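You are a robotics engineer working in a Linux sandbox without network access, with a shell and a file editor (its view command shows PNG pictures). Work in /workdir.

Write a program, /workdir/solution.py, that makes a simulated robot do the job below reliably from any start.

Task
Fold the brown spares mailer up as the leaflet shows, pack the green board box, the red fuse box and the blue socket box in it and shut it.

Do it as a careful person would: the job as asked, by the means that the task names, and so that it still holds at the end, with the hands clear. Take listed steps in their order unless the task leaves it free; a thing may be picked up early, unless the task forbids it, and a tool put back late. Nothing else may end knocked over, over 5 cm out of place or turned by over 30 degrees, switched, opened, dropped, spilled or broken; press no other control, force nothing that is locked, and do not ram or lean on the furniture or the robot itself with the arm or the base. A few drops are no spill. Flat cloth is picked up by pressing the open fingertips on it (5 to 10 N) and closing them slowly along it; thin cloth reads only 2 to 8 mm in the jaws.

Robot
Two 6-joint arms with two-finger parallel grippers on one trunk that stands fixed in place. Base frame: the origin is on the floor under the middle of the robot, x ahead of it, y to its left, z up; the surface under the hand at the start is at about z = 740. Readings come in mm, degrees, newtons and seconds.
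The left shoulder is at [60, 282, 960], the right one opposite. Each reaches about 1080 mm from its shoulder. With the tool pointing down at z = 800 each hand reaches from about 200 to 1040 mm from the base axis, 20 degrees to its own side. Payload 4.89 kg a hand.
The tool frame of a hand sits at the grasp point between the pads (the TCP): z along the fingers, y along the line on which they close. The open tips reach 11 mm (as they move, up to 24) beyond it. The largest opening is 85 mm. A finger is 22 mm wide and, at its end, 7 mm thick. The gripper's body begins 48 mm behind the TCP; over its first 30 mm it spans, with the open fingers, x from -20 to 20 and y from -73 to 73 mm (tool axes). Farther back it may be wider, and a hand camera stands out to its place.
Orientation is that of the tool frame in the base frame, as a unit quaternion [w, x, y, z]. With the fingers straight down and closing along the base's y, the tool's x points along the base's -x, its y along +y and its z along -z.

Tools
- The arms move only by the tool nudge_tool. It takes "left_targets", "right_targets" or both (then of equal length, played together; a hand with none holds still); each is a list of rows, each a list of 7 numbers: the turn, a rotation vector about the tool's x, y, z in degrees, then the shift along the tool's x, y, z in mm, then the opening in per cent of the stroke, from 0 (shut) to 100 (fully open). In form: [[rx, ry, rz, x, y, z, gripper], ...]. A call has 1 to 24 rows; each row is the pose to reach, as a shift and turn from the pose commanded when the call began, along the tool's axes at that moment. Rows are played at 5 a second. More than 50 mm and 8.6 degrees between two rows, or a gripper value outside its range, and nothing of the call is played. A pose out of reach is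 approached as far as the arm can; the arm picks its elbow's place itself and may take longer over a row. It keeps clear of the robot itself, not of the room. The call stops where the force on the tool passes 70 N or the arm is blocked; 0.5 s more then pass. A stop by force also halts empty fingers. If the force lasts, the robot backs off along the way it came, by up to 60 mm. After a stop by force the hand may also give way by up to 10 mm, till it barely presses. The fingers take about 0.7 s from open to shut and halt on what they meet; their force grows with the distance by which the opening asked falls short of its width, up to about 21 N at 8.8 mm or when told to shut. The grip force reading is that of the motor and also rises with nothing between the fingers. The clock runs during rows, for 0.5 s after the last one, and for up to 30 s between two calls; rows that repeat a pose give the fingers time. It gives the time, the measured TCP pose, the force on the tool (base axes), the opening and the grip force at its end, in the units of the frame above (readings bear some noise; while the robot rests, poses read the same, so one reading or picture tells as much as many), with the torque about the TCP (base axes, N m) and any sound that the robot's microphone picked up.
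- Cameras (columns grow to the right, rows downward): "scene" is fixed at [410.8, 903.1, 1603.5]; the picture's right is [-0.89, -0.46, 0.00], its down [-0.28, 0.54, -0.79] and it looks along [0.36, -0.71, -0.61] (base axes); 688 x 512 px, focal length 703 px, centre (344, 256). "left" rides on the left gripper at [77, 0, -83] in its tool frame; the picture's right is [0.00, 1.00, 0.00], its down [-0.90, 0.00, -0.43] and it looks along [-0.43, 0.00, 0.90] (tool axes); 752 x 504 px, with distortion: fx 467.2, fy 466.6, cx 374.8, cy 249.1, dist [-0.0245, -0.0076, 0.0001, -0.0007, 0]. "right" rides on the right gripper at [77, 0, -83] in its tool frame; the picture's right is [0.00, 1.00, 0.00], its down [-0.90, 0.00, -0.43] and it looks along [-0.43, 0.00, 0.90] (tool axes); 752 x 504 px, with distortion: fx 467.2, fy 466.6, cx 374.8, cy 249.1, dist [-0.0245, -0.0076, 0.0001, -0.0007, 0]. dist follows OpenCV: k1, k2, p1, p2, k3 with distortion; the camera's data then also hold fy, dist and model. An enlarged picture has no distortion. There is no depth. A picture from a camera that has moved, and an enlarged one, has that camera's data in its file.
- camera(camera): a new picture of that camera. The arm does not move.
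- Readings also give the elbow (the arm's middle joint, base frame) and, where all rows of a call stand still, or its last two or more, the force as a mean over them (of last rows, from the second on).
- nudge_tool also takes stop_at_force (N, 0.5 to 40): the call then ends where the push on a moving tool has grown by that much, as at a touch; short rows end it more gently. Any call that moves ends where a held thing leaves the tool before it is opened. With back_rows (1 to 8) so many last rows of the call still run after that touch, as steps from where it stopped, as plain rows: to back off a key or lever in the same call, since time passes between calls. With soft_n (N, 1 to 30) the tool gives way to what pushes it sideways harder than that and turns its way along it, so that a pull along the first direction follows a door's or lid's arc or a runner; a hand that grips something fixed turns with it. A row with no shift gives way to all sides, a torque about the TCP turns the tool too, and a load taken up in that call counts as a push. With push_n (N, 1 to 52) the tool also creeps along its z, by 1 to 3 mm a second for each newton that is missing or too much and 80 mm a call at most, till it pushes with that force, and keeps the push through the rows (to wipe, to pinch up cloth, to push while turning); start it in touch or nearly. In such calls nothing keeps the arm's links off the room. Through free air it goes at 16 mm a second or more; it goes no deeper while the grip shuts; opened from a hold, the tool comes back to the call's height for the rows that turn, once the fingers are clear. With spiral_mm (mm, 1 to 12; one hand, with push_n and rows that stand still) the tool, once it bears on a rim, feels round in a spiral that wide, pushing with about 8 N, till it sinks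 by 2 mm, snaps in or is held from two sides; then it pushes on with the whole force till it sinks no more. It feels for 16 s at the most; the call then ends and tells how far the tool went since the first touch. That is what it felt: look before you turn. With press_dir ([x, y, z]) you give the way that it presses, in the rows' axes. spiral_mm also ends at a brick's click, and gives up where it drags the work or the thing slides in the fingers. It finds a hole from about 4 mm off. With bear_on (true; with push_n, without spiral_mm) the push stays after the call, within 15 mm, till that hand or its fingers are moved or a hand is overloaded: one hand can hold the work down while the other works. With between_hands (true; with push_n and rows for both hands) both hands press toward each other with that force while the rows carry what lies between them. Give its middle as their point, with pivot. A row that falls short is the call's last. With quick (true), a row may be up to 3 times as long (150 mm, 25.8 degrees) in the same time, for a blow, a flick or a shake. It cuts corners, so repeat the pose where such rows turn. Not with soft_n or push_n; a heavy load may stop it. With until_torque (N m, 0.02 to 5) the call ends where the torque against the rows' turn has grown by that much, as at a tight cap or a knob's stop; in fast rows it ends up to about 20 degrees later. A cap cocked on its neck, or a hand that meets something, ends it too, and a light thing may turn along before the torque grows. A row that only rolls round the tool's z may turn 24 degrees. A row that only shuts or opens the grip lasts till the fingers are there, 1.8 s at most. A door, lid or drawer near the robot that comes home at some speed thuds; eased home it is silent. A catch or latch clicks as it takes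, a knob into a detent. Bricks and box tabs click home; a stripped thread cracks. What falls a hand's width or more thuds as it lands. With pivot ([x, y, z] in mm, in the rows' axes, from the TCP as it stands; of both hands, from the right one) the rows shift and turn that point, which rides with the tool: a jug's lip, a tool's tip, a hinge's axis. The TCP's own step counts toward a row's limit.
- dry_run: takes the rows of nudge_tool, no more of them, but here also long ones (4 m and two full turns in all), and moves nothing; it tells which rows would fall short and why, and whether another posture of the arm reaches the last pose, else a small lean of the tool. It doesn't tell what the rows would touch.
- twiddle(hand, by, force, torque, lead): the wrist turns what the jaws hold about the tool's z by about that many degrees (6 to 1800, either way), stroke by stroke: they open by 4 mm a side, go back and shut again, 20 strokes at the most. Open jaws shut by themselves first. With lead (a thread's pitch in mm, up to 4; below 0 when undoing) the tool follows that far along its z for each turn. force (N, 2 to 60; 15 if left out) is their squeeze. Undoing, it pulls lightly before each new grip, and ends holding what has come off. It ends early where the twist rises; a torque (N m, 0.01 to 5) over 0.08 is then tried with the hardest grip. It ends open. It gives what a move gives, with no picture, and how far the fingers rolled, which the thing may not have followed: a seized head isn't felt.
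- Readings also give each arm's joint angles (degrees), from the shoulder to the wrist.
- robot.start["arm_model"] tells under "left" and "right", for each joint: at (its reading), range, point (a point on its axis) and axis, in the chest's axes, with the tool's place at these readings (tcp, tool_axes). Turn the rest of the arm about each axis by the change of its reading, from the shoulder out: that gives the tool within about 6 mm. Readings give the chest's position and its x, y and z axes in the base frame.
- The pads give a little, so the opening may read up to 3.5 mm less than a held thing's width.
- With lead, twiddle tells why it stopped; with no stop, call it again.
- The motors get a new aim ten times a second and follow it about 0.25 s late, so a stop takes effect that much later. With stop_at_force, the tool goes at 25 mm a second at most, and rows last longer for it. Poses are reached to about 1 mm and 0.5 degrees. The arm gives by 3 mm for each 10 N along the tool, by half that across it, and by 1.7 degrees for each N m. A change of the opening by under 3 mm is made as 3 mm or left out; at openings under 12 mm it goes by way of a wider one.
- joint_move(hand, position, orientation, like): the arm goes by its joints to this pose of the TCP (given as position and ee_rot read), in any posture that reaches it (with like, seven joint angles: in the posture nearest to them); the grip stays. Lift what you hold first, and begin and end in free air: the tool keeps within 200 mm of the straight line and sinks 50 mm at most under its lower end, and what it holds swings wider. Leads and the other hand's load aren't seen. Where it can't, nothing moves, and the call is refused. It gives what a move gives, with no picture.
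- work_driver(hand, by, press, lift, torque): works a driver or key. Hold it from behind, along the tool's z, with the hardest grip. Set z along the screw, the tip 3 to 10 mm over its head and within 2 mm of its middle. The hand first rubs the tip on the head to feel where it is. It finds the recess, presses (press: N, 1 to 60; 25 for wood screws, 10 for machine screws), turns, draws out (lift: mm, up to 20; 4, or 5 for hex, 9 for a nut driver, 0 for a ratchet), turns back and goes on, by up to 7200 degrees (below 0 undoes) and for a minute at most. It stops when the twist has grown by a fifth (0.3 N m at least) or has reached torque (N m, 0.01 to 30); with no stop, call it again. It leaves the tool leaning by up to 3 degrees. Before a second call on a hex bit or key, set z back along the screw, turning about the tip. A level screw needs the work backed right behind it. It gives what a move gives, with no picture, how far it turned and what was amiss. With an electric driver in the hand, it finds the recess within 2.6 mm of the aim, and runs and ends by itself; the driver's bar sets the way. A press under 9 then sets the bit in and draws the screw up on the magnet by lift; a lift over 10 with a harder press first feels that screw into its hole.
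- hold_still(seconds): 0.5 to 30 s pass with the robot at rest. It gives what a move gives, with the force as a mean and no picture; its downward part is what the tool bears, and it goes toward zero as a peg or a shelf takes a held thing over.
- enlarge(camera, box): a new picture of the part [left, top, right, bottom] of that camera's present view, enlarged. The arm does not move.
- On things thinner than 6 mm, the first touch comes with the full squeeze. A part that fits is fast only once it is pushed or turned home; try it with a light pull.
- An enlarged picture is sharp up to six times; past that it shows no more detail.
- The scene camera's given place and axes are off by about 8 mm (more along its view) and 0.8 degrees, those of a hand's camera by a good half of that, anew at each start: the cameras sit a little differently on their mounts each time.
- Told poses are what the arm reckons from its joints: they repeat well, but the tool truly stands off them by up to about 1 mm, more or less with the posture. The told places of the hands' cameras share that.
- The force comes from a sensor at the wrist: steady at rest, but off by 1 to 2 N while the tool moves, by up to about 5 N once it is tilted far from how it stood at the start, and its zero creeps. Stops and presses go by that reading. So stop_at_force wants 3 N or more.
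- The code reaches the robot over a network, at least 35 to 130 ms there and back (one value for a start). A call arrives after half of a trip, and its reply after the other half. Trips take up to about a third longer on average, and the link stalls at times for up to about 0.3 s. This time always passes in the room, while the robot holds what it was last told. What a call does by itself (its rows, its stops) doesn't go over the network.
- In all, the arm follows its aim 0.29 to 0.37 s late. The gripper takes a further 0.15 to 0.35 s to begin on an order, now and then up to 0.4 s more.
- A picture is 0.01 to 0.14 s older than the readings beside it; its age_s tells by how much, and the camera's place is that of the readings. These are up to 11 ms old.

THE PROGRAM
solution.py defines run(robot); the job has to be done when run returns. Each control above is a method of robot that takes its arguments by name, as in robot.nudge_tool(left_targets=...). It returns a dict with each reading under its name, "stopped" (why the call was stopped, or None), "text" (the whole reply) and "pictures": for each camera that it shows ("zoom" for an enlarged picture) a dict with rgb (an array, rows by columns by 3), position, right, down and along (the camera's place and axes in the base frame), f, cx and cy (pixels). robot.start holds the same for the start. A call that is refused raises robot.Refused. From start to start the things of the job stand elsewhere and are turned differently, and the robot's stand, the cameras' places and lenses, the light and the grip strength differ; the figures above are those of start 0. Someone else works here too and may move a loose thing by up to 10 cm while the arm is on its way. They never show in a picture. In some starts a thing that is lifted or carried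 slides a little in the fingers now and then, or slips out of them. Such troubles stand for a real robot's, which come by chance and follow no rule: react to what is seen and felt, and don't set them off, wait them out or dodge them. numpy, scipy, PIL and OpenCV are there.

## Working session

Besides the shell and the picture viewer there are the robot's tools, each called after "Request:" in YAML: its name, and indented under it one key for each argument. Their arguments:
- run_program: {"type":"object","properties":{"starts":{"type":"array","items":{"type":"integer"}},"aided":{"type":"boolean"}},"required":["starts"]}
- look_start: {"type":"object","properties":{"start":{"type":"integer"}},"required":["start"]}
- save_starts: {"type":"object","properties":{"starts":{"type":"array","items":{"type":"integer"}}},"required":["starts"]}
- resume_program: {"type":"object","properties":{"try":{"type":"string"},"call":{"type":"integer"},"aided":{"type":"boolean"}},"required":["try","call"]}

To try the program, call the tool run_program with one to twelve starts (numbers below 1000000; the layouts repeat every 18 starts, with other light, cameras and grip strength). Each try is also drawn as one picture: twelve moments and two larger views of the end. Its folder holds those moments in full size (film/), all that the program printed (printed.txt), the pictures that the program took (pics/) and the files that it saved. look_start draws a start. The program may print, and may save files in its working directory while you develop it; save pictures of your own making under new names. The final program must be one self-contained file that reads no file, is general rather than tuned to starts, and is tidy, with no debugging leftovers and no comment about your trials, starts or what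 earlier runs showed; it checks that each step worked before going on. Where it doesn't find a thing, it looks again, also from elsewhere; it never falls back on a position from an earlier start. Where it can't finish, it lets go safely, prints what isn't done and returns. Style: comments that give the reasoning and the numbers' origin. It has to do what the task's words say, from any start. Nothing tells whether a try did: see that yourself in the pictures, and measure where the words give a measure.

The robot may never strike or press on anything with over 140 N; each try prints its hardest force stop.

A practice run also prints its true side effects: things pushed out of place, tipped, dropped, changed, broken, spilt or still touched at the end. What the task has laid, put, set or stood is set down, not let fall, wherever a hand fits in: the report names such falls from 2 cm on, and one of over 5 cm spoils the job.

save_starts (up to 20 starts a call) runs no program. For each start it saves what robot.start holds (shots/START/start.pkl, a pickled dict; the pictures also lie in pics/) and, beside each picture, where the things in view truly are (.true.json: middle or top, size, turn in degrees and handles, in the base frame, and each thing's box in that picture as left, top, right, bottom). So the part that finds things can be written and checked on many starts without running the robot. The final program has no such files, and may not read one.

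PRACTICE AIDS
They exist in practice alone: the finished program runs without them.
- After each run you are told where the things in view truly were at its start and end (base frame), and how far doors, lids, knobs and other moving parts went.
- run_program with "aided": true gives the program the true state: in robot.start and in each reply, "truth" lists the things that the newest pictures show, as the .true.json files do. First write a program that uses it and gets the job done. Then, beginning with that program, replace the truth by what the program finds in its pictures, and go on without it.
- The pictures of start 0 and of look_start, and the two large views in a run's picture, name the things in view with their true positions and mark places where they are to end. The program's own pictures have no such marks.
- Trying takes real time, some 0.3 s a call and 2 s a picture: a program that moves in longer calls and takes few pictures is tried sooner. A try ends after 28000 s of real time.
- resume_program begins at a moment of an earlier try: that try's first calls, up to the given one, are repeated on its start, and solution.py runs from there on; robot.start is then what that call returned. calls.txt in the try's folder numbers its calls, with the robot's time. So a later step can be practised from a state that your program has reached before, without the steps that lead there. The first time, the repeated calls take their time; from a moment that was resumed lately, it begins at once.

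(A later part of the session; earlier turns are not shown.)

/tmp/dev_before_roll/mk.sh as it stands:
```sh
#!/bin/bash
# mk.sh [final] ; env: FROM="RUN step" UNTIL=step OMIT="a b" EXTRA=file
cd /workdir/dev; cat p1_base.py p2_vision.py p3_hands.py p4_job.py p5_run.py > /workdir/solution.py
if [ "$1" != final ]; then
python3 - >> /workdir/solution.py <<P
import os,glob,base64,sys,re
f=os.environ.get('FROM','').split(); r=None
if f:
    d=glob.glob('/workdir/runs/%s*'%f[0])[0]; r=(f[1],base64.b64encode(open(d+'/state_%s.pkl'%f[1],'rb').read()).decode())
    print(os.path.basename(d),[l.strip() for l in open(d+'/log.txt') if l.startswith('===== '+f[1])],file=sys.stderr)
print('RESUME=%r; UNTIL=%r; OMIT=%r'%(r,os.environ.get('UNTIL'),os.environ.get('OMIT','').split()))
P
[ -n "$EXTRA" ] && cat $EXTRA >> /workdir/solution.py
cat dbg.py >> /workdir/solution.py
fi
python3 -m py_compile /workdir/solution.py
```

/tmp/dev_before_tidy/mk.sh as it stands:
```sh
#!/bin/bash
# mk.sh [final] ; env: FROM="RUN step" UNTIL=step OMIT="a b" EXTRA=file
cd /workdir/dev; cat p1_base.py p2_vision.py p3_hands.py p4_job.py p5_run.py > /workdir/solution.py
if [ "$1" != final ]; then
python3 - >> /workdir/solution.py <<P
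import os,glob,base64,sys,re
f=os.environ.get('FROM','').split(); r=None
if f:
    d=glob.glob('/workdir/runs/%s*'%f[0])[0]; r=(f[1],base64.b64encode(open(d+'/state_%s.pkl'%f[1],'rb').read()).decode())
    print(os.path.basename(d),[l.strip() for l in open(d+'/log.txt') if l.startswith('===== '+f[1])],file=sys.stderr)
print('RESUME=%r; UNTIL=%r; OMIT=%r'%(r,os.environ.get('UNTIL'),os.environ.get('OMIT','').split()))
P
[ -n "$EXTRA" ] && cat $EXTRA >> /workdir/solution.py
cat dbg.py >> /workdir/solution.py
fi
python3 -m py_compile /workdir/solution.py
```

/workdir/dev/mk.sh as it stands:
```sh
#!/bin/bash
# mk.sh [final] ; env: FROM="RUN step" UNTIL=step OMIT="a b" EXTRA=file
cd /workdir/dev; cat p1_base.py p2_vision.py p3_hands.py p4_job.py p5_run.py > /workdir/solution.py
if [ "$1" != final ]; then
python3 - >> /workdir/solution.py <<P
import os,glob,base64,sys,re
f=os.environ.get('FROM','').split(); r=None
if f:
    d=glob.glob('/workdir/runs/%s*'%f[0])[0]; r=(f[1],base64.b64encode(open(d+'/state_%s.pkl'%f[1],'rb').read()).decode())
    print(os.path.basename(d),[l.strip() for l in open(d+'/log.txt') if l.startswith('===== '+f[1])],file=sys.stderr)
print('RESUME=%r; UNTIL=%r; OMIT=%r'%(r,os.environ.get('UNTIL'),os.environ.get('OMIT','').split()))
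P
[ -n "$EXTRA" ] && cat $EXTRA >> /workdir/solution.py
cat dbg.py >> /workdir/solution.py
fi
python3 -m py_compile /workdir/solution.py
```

```bash
cd /workdir; cat dev/p2_vision.py; cat dev/dbg.py; cat dev/sum.py dev/roll2.py
```

```text
# -------------------------------------------------------------------- seeing
# Things are found by laying a model's silhouette over the pictures.  A model is
# a list of slabs; a "shape" is a function from a few numbers to such a list.

Slab = namedtuple("Slab", "axes origin outline thickness")

# By the robot's description, a hand camera's told place is off by about 4.5 mm and 0.5 degrees.
MOUNT_SPREAD = np.array([4.5, 4.5, 4.5, 0.5, 0.5, 0.5])


def mailer_slabs(frame, angles):
    return [Slab(*place, PANELS[name].outline, CARD) for name, place in folded(frame, angles).items()]


def item_slabs(item, frame, foot=0):
    length, width, height = item.size
    outline = rectangle(-length / 2, length / 2, -width / 2, width / 2)
    return [Slab(frame.axes, frame.world((0, 0, foot + height / 2)), outline, height)]


def corners(slab):
    """The outline on both faces, in the base frame."""
    flat = np.array(slab.outline, float) @ slab.axes[:, :2].T + slab.origin
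    return np.concatenate([flat + face * slab.thickness / 2 * slab.axes[:, 2] for face in (-1, 1)])


def finger_hulls(pose):
    """Generous convex hulls round both fingers and their links, in the base frame."""
    tip, gap = tip_reach(pose.width) + 1, pose.width / 2
    profile = ((gap - 2, tip, 13), (gap + 10, tip, 13), (gap + 17, tip - 12, 13), (gap + 35, tip - 50, 15),
               (gap - 2, tip - 45, 15))
    return [np.array([(a * x, sign * y, z) for y, z, x in profile for a in (-1, 1)]) @ pose.axes.T + pose.tcp
            for sign in (-1, 1)]


class View:
    """A hand camera's picture, as logs of red, green and blue relative to grey."""

    def __init__(self, picture, pose, mount):
        self.mount = mount           # correction of the told place; shared by a camera's views
        self.told = np.array(picture["position"], float)
        self.axes = np.column_stack([picture[key] for key in ("right", "down", "along")])
        self.focal = np.array([picture["f"], picture.get("fy", picture["f"])], float)
        self.centre = np.array([picture["cx"], picture["cy"]], float)
        lens = np.vstack([np.column_stack([np.diag(self.focal), self.centre]), (0, 0, 1)])
        distortion = np.array(picture.get("dist", np.zeros(5)), float)
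        rgb = cv2.undistort(np.asarray(picture["rgb"], np.float32), lens, distortion)

        free = cv2.undistort(np.full(rgb.shape[:2], 255, np.uint8), lens, distortion) == 255
        self.free = (free & ~self.cover(finger_hulls(pose), free.shape)).astype(np.float32)

        # Adding 8 grey levels keeps the logs of dark pixels calm.  Bench and floor are
        # grey and less brown than card, so the least brown fifth gives the colour cast.
        logs = np.log(cv2.GaussianBlur(rgb, (0, 0), 0.7) + 8)
        pixels = logs[self.free > 0][::7]
        brown = pixels @ BROWN.weights
        self.logs = logs - np.median(pixels[abs(brown - np.percentile(brown, 20)) < 0.1], axis=0)

    def project(self, points, mount=None):
        mount = self.mount if mount is None else mount
        seen = ((points - self.told) @ self.axes - mount[:3]) @ cv2.Rodrigues(np.radians(mount[3:]))[0]
        return self.centre + self.focal * seen[..., :2] / np.maximum(seen[..., 2:], 10)

    def cover(self, bodies, shape, scale=1):
        """Mask of the pixels that these convex bodies hide."""
        mask = np.zeros(shape, np.uint8)
        for body in bodies:
            hull = cv2.convexHull(np.round(self.project(body) * (8 / scale)).astype(np.int32))
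            cv2.fillConvexPoly(mask, hull, 1, shift=3)
        return mask > 0

    def share(self, colour):
        """How fully each pixel has that colour: 0 for grey, 1 for the pure colour."""
        strength = self.logs @ np.array(colour.weights, np.float32) / colour.contrast
        foreign = self.logs @ np.array(colour.foreign, np.float32) > colour.limit
        return np.where(foreign, 0, np.clip(strength, 0, 1.2)).astype(np.float32)

    def plan(self, image, points):
        """The image sampled at base-frame points, and whether each is in free view."""
        pixels = self.project(points)
        return sample(image, pixels), sample(self.free, pixels) > 0.99


def sample(image, pixels):
    pixels = np.asarray(pixels, np.float32)
    return cv2.remap(image, pixels[..., 0], pixels[..., 1], cv2.INTER_LINEAR)


def outline_points(slabs, spacing):
    """Points along the slabs' outlines: slab index, place and edge direction in the slab."""
    index, places, ways = [], [], []
    for i, slab in enumerate(slabs):
        for a, b in zip(slab.outline, [*slab.outline[1:], slab.outline[0]]):
            a, b = np.array([*a, 0.0]), np.array([*b, 0.0])
            count = max(1, round(np.linalg.norm(b - a) / spacing))
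            index += [i] * count
            places += [a + (b - a) * (k + 0.5) / count for k in range(count)]
            ways += [unit(b - a)] * count
    return np.array(index), np.array(places), np.array(ways)


def placed(slabs, index, places):
    axes, origins = np.array([s.axes for s in slabs]), np.array([s.origin for s in slabs])
    return np.einsum("nij,nj->ni", axes[index], places) + origins[index]


def silhouette(view, slabs, spacing):
    """Outline points with background beside them: index, place, pixel and outward normal."""
    index, places, ways = outline_points(slabs, spacing)
    pixels = view.project(placed(slabs, index, places))
    along = view.project(placed(slabs, index, places + ways)) - pixels
    across = unit(along[:, ::-1] * (1, -1) + 1e-9)
    to_face = np.outer([slabs[i].thickness / 2 for i in index], (0, 0, 1))
    face_shift = view.project(placed(slabs, index, places + to_face)) - pixels
    # Either side of an edge may be the outer one; the face lying farther out bounds it.
    normals = np.concatenate([across, -across])
    outer_face = np.sign(np.sum(normals * np.tile(face_shift, (2, 1)), axis=1))
    index = np.tile(index, 2)
    places = np.tile(places, (2, 1)) + np.tile(to_face, (2, 1)) * outer_face[:, None]
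    pixels = view.project(placed(slabs, index, places))
    hidden = view.cover([corners(s) for s in slabs], view.free.shape).astype(np.float32)
    beside = pixels[:, None] + normals[:, None] * np.array([2.5, 5, 8])[:, None]
    within = pixels[:, None] + normals[:, None] * np.array([-6, 0, 6])[:, None]
    keep = (sample(hidden, beside).max(axis=1) < 0.3) & (sample(view.free, within).min(axis=1) > 0.99)
    return index[keep], places[keep], pixels[keep], normals[keep]


def edge_offsets(share, pixels, normals, reach):
    """How far along each normal the colour ends, in pixels; NaN where it doesn't within reach."""
    if not len(pixels):
        return np.zeros(0)
    steps = np.arange(-reach - 3, reach + 3.1, 0.5)
    profiles = sample(share, pixels[:, None] + normals[:, None] * steps[:, None])
    drops = profiles[:, :-8] - profiles[:, 8:]                  # over 4 pixels
    best = np.argmax(drops * (1 - 0.3 * abs(steps[4:-4]) / reach), axis=1).clip(2, drops.shape[1] - 3)
    window = np.take_along_axis(profiles, best[:, None] + np.arange(-2, 11), axis=1)
    slopes = np.maximum(window[:, :-1] - window[:, 1:], 0) ** 2 + 1e-9
    offsets = steps[best + 4] + slopes @ np.arange(-2.75, 3, 0.5) / slopes.sum(axis=1)
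    return np.where(window[:, 2] - window[:, 10] > 0.35, offsets, np.nan)


def overlay(views, shape, colour):
    """A function that counts where a shape and the colour disagree, at a third of the resolution."""
    small = [(view, view.share(colour)[::3, ::3] > 0.5, view.free[::3, ::3] > 0) for view in views]

    def disagreement(values):
        bodies = [corners(slab) for slab in shape(values)]
        return sum(np.count_nonzero((view.cover(bodies, free.shape, 3) ^ coloured) & free)
                   for view, coloured, free in small)
    return disagreement


def descend(cost, values, steps):
    """Pattern search; crude, but it finds its way from far off."""
    values, lowest = np.array(values, float), cost(values)
    for scale in (1, 0.5, 0.25, 0.125):
        improved = True
        while improved:
            improved = False
            for change in np.concatenate([np.diag(steps), -np.diag(steps)]) * scale:
                trial = cost(values + change)
                if trial < lowest:
                    values, lowest, improved = values + change, trial, True
    return lowest, values


def refine(views, shape, colour, values, spreads, mounts=(), spacing=6):
    """Pulls the shape's silhouette onto the colour's edges.  Returns its numbers and the
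    share of the silhouette that then lies on an edge.  Mounts given are adjusted too."""
    shares = [view.share(colour) for view in views]
    count = len(values)
    prior = np.concatenate([values, np.zeros(6 * len(mounts))])
    spreads = np.concatenate([spreads, *[MOUNT_SPREAD] * len(mounts)])
    numbers = np.concatenate([values, *mounts])

    def adopt(numbers):
        for mount, value in zip(mounts, numbers[count:].reshape(-1, 6)):
            mount[:] = value
        return shape(numbers[:count])

    def match(reach):
        slabs, matches, total = adopt(numbers), [], 0
        for view, share in zip(views, shares):
            index, places, pixels, normals = silhouette(view, slabs, spacing)
            offsets = edge_offsets(share, pixels, normals, reach)
            found = abs(offsets) <= reach
            targets = pixels + normals * offsets[:, None]
            matches.append((view, index[found], places[found], targets[found], normals[found]))
            total += len(index)
        return matches, sum(len(m[1]) for m in matches) / max(total, 20)

    def misses(numbers, matches):
        slabs = adopt(numbers)
        return np.concatenate([(numbers - prior) / spreads] + [
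            np.sum((view.project(placed(slabs, index, places)) - targets) * normals, axis=1)
            for view, index, places, targets, normals in matches])

    for reach in (16, 8, 4):
        numbers = least_squares(misses, numbers, args=(match(reach)[0],), loss="cauchy", x_scale=spreads,
                                f_scale=reach / 4, diff_step=1e-6, ftol=1e-4, max_nfev=20).x
    return numbers[:count], match(3)[1]


def bench_grid(height, cell):
    """Points over all the bench that the arms can reach."""
    x, y = np.meshgrid(np.arange(300, 1200, cell), np.arange(-750, 750, cell), indexing="ij")
    return np.stack([x, y, np.full(x.shape, BENCH_Z + height)], axis=-1)


def blobs(views, colour, height, cell):
    """Patches of the colour at that height, largest first, as arrays of (x, y).  What
    stands higher or lies on the floor falls elsewhere in each view and drops out."""
    points = bench_grid(height, cell)
    votes = np.zeros(points.shape[:2])
    for view in views:
        share, free = view.plan(view.share(colour), points)
        votes += np.where(share > 0.5, 1, -1) * free
    mask = cv2.morphologyEx((votes > 0).astype(np.uint8), cv2.MORPH_CLOSE, np.ones((7, 7), np.uint8))
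    count, labels, stats, _ = cv2.connectedComponentsWithStats(mask)
    order = sorted(range(1, count), key=lambda i: -stats[i, cv2.CC_STAT_AREA])
    return [points[labels == i][:, :2] for i in order[:30]]


def find_mailer(views, angles, guess=None, loose=(), mounts=()):
    """The mailer's frame, its angles with the loose ones measured, and how well that fits (0 to 1)."""
    def state(values):
        return Frame(*values[:3]), {**angles, **dict(zip(loose, values[3:]))}

    def shape(values):
        return mailer_slabs(*state(values))

    bends = [angles.get(name, 0) for name in loose]
    cost = overlay(views, shape, BROWN)
    if guess is None:
        patches = blobs(views, BROWN, CARD, 4)
        if not patches:
            return None, angles, 0
        middle = patches[0].mean(axis=0)
        frames = [Frame(*middle, yaw).moved(0, -BALANCE_Y) for yaw in range(-180, 180, 20)]
        starts = [[f.x, f.y, f.yaw, *bends] for f in frames]
    else:
        # A fold that failed has sprung back, in part or nearly all the way.
        starts = [[guess.x, guess.y, guess.yaw, *np.multiply(bends, part)] for part in (1, 0.6, 0.2)]
    steps = [16, 16, 8] + [16] * len(loose)
    values = min((descend(cost, start, steps) for start in starts), key=lambda result: result[0])[1]
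    values, fit = refine(views, shape, BROWN, values, steps, mounts)
    return *state(values), fit


def flap_angle(views, frame, angles, name):
    """The angle at which a flap's outline lies best on edges of light and shade."""
    def edginess(angle):
        slab = [Slab(*folded(frame, {**angles, name: angle})[name], PANELS[name].outline, CARD)]
        index, places, ways = outline_points(slab, 3)
        total = 0
        for view, light in zip(views, lights):
            pixels = view.project(placed(slab, index, places))
            along = unit(view.project(placed(slab, index, places + ways)) - pixels + 1e-9)
            across = along[:, None, ::-1] * (1, -1) * np.arange(-3, 4)[:, None]
            profiles = sample(light, pixels[:, None] + across)
            total += np.minimum(abs(profiles[:, 2:] - profiles[:, :-2]).max(axis=1), 0.25).mean()
        return total

    lights = [view.logs.mean(axis=2) for view in views]
    return max(range(-4, 130, 2), key=edginess)


def find_item(views, item, foot=0):
    """Frame of the box (X along its length) lying flat at that height, or None."""
    length, width, height = item.size
    best, best_fit = None, 0.6
    for patch in blobs(views, item.colour, foot + height / 2, 2):
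        (x, y), sides, angle = cv2.minAreaRect(patch.astype(np.float32))
        if not (0.6 * length < max(sides) < length + 35 and 0.6 * width < min(sides) < width + 35):
            continue
        for yaw in (angle, angle + 90):
            values, fit = refine(views, lambda v: item_slabs(item, Frame(*v), foot), item.colour,
                                 [x, y, yaw], [10, 10, 20], spacing=3)
            # Half hidden by a finger, a box fits crosswise as well as lengthwise.
            outline = corners(*item_slabs(item, Frame(*values), foot))[None]
            if fit > best_fit and any(view.plan(view.free, outline)[1].all() for view in views):
                best, best_fit = Frame(*values), fit
    return best


def find_bench_edge(views, near):
    """A frame on the bench's front edge with Y pointing across the bench, or None.

    The edge shows as a pale rim against the top.  Of all lines that pass between the
    robot and the point given, it is the one along which that step adds up highest."""
    along, across = np.meshgrid(np.arange(-450, 450, 10), np.arange(-400, 20, 1.0))
    grid = np.stack([along, across, 0 * along], axis=-1)
    images = [(view, np.where(cv2.dilate(view.share(BROWN), np.ones((15, 15))) < 0.5, view.logs.mean(axis=2), np.nan))
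              for view in views]

    def best_line(yaw, gap):
        frame = Frame(*near[:2], yaw)
        points = frame.world(grid)
        total = np.zeros(len(across) - gap)
        for view, light in images:
            brightness, free = view.plan(light, points)
            steps = np.clip(brightness[:-gap] - brightness[gap:], -0.08, 0.08)
            total += np.nansum(steps * (free[:-gap] & free[gap:]), axis=1)
        return total.max(), frame.moved(0, across[total.argmax() + gap // 2, 0])

    def strongest(yaws, gap):
        return max((best_line(yaw, gap) for yaw in yaws), key=lambda line: line[0])

    _, rough = strongest(range(-160, -20), 6)
    strength, edge = strongest(rough.yaw + np.linspace(-1, 1, 21), 4)
    # A clear step adds 0.08 for each 10 mm of line in each view.
    return edge if strength > 0.08 * 50 else None


# ======================= practice harness
import pickle, base64, time, sys, traceback
np.set_printoptions(precision=1, suppress=True, linewidth=250)
LOG = open('log.txt', 'w')
def log(*a): print(*a, file=LOG, flush=True)
G = dict(job=None, n=0, T={}, live=set(), scene=None)
def short(n): return ''.join(w[0] for w in n.split()) if ' ' in n else n
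def tstate():
    T = G['T']; job = G['job']; m = T.get('brown spares mailer')
    if not m: return ''
    o = ''
    if job and job.box and 'brown spares mailer' in G['live']:
        c = job.box.local(m['centre']); o = 'M %.0f %.0f %.0f y%.1f t%.0f|' % (*c, wrap(m['yaw'] - job.box.yaw), m['tilt'])
    A = {n: t['now'] for n, t in sorted(T.items()) if 'now' in t and n in G['live']}; old = G.setdefault('A', {})
    ch = {n: a for n, a in A.items() if abs(a - old.get(n, 0)) > 1.9}; old.update(ch)
    for it in ITEMS:
        t = T.get(it.name)
        if t and it.name in G['live'] and job and job.box:
            if np.linalg.norm(np.subtract(t['centre'], old.setdefault(it.name, t['centre']))) > 1.5:
                old[it.name] = t['centre']; o += ' %s(%d %d %d y%d t%d) ' % (it.name[0].upper(), *job.box.local(t['centre']), wrap(t['yaw'] - job.box.yaw, 180), t['tilt'])
    return o + ' '.join('%s=%.0f' % (short(n), a) for n, a in ch.items())
class Proxy:
    def __init__(s, r): s._r = r; s.start = r.start; s.Refused = r.Refused; s.note(r.start)
    def note(s, r, add=False):
        t = r.get('truth')
        if t:
            if not add: G['live'] = set()
            for x in t:
                n = x['name'].replace('brown spares mailer ', ''); G['T'][n] = x; G['live'].add(n)
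    def __getattr__(s, name):
        f = getattr(s._r, name)
        def call(**kw):
            G['n'] += 1
            r = f(**kw); s.note(r, add=(name == 'camera' and G.get('last') == 'camera')); G['last'] = name
            fr = sys._getframe(1)
            while fr.f_back and fr.f_code.co_name in ('move', 'wait', 'view', 'views', 'swing', 'reaches', 'carry', '<listcomp>'): fr = fr.f_back
            tag = '%3d %s:%d' % (G['n'], fr.f_code.co_name[:12], fr.f_lineno)
            job = G['job']
            if name in ('nudge_tool', 'hold_still') and job:
                B = job.box or ROBOT; o = ''
                for h in HAND.values():
                    if name == 'hold_still' or h + '_targets' in kw or np.linalg.norm(r[h + '_wrist_force']) > 4:
                        q = r[h + '_ee_rot']; R = Rotation.from_quat([*q[1:], q[0]]).as_matrix(); w = r[h + '_grip_width']
                        o += '|%s %d %d %d F%d %d %d w%.1f g%.1f' % (h[0], *np.round(B.local(np.array(r[h + '_position']) + R[:, 2] * tip_reach(min(max(w, 0), 85)))), *np.round(np.array(r[h + '_wrist_force']) @ B.axes), w, r[h + '_finger_force'])
                extra = [l[:170] for l in r['text'].split('\n') if 'heard' in l or 'short' in l or 'reach' in l]
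                log(tag, o, '|', tstate(), *(['STOP', r['stopped'][:70]] if r['stopped'] else []), *extra)
            elif name == 'dry_run': log(tag, 'DRY', r.get('every row is in reach'), r['text'][:260].replace('\n', ' '))
            elif name == 'camera':
                G.setdefault('pics', []).append((G['n'], kw['camera'], job and {s_: job.hands.pose(s_).width for s_ in SIDES}, r.get('truth')))
            return r
        return call
_find_mailer, _find_item, _edge = find_mailer, find_item, find_bench_edge
def find_mailer(views, angles, guess=None, loose=(), mounts=(), **kw):
    t0 = time.time(); box, a, fit = _find_mailer(views, angles, guess, loose, mounts, **kw); m = G['T'].get('brown spares mailer')
    o = 'SEE fit %.2f' % fit
    if box:
        o += ' at %.0f %.0f %.1f' % (box.x, box.y, box.yaw)
        if m: o += ' err %s %.1f' % (box.local(m['centre'])[:2], wrap(m['yaw'] - box.yaw))
        o += ' ' + ' '.join('%s=%.0f' % (n, a[n]) for n in loose)
    if mounts: o += ' mounts %s %s' % tuple(mounts)
    log(o, '|', tstate().split('|')[-1], 't%.1f' % (time.time() - t0)); return box, a, fit
_flap = flap_angle
def flap_angle(views, frame, angles, name):
    a = _flap(views, frame, angles, name); n = name if name == 'lid' else '%s %s' % (HAND[name[1]], name[0].replace('wing', 'lid wing'))
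    log('FLAP', n, a, G['T'].get(n, {}).get('now'), n in G['live']); return a
def find_item(views, item, *a, **kw):
    g = _find_item(views, item, *a, **kw); t = G['T'].get(item.name)
    log('ITEM', item.name, g and '%.0f %.0f %.0f' % (g.x, g.y, g.yaw), t and (('err %s %.0f' % (g.local(t['centre']), wrap(t['yaw'] - g.yaw, 180)) if g else t['centre']), 'tilt', t['tilt'], item.name in G['live']))
    return g
def find_bench_edge(*a):
    e = _edge(*a); f = e[0] if isinstance(e, tuple) else e
    log('EDGE', f and '%.1f %.1f %.2f' % (f.x, f.y, f.yaw), e[1:] if isinstance(e, tuple) else ''); return e
def shot(half=230):
    job = G['job']; rb = job.hands.robot
    if not G['scene']: G['scene'] = rb.camera(camera='scene')['pictures']['scene']
    c = G['scene']; P = job.box.world((0, 30, 50)) - c['position']; z = P @ c['along']
    u, v, r = c['cx'] + c['f'] * (P @ c['right']) / z, c['cy'] + c['f'] * (P @ c['down']) / z, half * c['f'] / z
    rb.enlarge(camera='scene', box=[int(b) for b in (max(0, u - r), max(0, v - r * .74), min(688, u + r), min(512, v + r * .74))])
SKIP = ('hands', 'move')
def freeze(job):
    def enc(v):
        if isinstance(v, Frame): return ('F', v.x, v.y, v.yaw)
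        if isinstance(v, Item): return ('I', ITEMS.index(v))
        if isinstance(v, Pose): return ('P', v.tcp, v.axes, v.width)
        if isinstance(v, dict): return ('D', [(enc(k), enc(x)) for k, x in v.items()])
        if isinstance(v, list): return ('L', [enc(x) for x in v])
        return ('V', v)
    return pickle.dumps(enc(dict({k: v for k, v in vars(job).items() if k not in SKIP}, aims=job.hands.aims, mounts=job.hands.mounts, n=G['n'])))
def thaw(job, blob):
    def dec(v):
        k = v[0]
        return Frame(*v[1:]) if k == 'F' else ITEMS[v[1]] if k == 'I' else Pose(*v[1:]) if k == 'P' else {dec(a): dec(b) for a, b in v[1]} if k == 'D' else [dec(x) for x in v[1]] if k == 'L' else v[1]
    d = dec(pickle.loads(blob)); job.hands.aims = d.pop('aims'); job.hands.mounts = d.pop('mounts'); G['n'] = d.pop('n'); vars(job).update(d)
_Job, _run = Job, run
STEPS = ['survey', 'clear_bench', 'place_blank', 'raise_walls', 'turn_ears_in', 'lock_sides', 'pack', 'turn_wings_in', 'shut']
class Job(_Job):
    def __init__(s, robot):
        super().__init__(robot); G['job'] = s
        if RESUME: thaw(s, base64.b64decode(RESUME[1]))
def _wrap(name):
    f = getattr(_Job, name)
    def g(s, **kw):
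        if kw: return f(s, **kw)
        if RESUME and STEPS.index(name) < STEPS.index(RESUME[0]): return
        if UNTIL and STEPS.index(name) > STEPS.index(UNTIL): return
        if name in OMIT: return
        log('=====', name, 'after call', G['n']); open('state_%s.pkl' % name, 'wb').write(freeze(s))
        try: f(s)
        except Exception as e:
            log('FAILED', name, repr(e)); log(traceback.format_exc()[-900:]) if not isinstance(e, (GiveUp, Blocked)) else None
            if s.box: shot()
            raise
    return g
for _n in STEPS:
    if hasattr(_Job, _n): setattr(Job, _n, _wrap(_n))
def run(robot):
    try: _run(Proxy(robot))
    finally: pickle.dump(G.get('pics'), open('pics.pkl', 'wb')); log('END', G['n'])
"""one-paragraph summary of the N newest runs"""
import sys,glob,re
for d in sorted(glob.glob('/workdir/runs/*'),key=lambda d:[int(x) for x in re.findall(r'\d+',d)])[-int(sys.argv[1]):]:
    L=open(d+'/log.txt').read().split('\n'); o=[]; A={}; clicks=0; step=''; fits=[]
    for i,l in enumerate(L):
        A.update(re.findall(r'\b([lr]?[a-z]{2})=(-?\d+)',l.split('|')[-1]) if not l.startswith('SEE') else [])
        if l.startswith('====='): step=l.split()[1]
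        if l.startswith('SEE'):
            f=float(l.split()[2]); m=re.search(r'err \[ *(\S+) +(\S+?) *\] (\S+)',l)
            if f<0.88 or m and (max(abs(float(m[1])),abs(float(m[2])))>4 or abs(float(m[3]))>1.5): o.append('[%s %s]'%(step[:7],re.sub(r' at \S+ \S+ \S+| mounts.*|\|.*','',l)[4:].strip()))
        if 'hold_ears' in l and 'hold_ears' not in L[i+1]: o.append('held b%s f%s'%(A.get('bw'),A.get('fw')))
        if 'click_in' in l:
            clicks+=1
            if 'click,' in l or 'click_in' not in L[i+1]: o.append('click@%d'%((clicks+1)//3)); clicks=0
        if l.startswith('FLAP'):
            w=l.split()
            if w[-2]!='None' and abs(float(w[-3])-float(w[-2]))>5 and w[-1]=='True': o.append('['+l+']')
        if 'STOP' in l and 'set_down' not in l and 'drag_blank' not in l: o.append('[%s %s]'%(l.split()[1].split(':')[0]+'@'+l.split()[0],re.sub(r'stopped in row \d+ ','',l.split('STOP ')[1])[:42]))
        if l.startswith('FAILED') or 'out of reach' in l: o.append('['+l[-110:]+']')
        if l.startswith('ITEM') and ' None ' in l[:32] and "True)" in l and step!='pack': o.append('[miss %s %s]'%(step[:7],l.split()[1]))
    cnt=lambda k:sum(k in l for l in L)
    print(d.split('/')[-1],'drags',sum('drag_blank' in l and 'drag_blank' not in n for l,n in zip(L,L[1:]))//2,'setdowns',sum('set_down' in l and 'STOP' in l for l in L),'letgo',cnt('let_go'),*o,L[-2])
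"""outer/top/inner angles after each call of the roll's second half"""
import sys,glob,re
for d in sorted(glob.glob('/workdir/runs/*'),key=lambda d:[int(x) for x in re.findall(r'\d+',d)])[-int(sys.argv[1]):]:
    A={}; rows={}
    try: L=open(d+'/log.txt').read().split('\n')
    except: continue
    for l in L:
        if l.startswith('SEE'): continue
        A.update((k,int(v)) for k,v in re.findall(r'\b([lr]?[a-z]{2})=(-?\d+)',l.split('|')[-1]))
        if ' roll_side' in l or ' click_in' in l:
            s='r' if 'l' in rows and A.get('row',0)>60 else 'l'
            if A.get(s+'wt',0)<30: continue
            m=re.search(r'M (-?\d+) (-?\d+)',l); h=re.search(r'\|%s (-?\d+) (-?\d+) (-?\d+)'%s,l)
            if s not in rows: rows[s]=['dx%+d b%d f%d e%s/%s:'%((int(m[1]) if m else 0)*(1 if s=='r' else -1),A.get('bw',0),A.get('fw',0),A.get(s+'be'),A.get(s+'fe'))]
            t='%d/%d/%d'%(A.get(s+'ow',0),A.get(s+'wt',0),A.get(s+'iw',0))+('*' if 'heard' in l else '')
            if t!=rows[s][-1]: rows[s].append(t)
    for s,r in rows.items(): print(d.split('/')[-1][:13].replace('start',''),s,*r[:int(sys.argv[2]) if len(sys.argv)>2 else 10])
```

```bash
cd /workdir; dev/mk.sh; tail -n +1490 solution.py | head -5; grep -n "^RESUME" solution.py | cut -c1-100; df -h /workdir | tail -1
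```

```text
            print(f"Stopped: {trouble}.  Not done:", ", ".join(name for name, _ in steps[i:]))
            return
    print("The mailer is folded, packed and shut.")
RESUME=None; UNTIL=None; OMIT=[]

1493:RESUME=None; UNTIL=None; OMIT=[]
/dev/vda        252G  2.1G   80G   3% /
```

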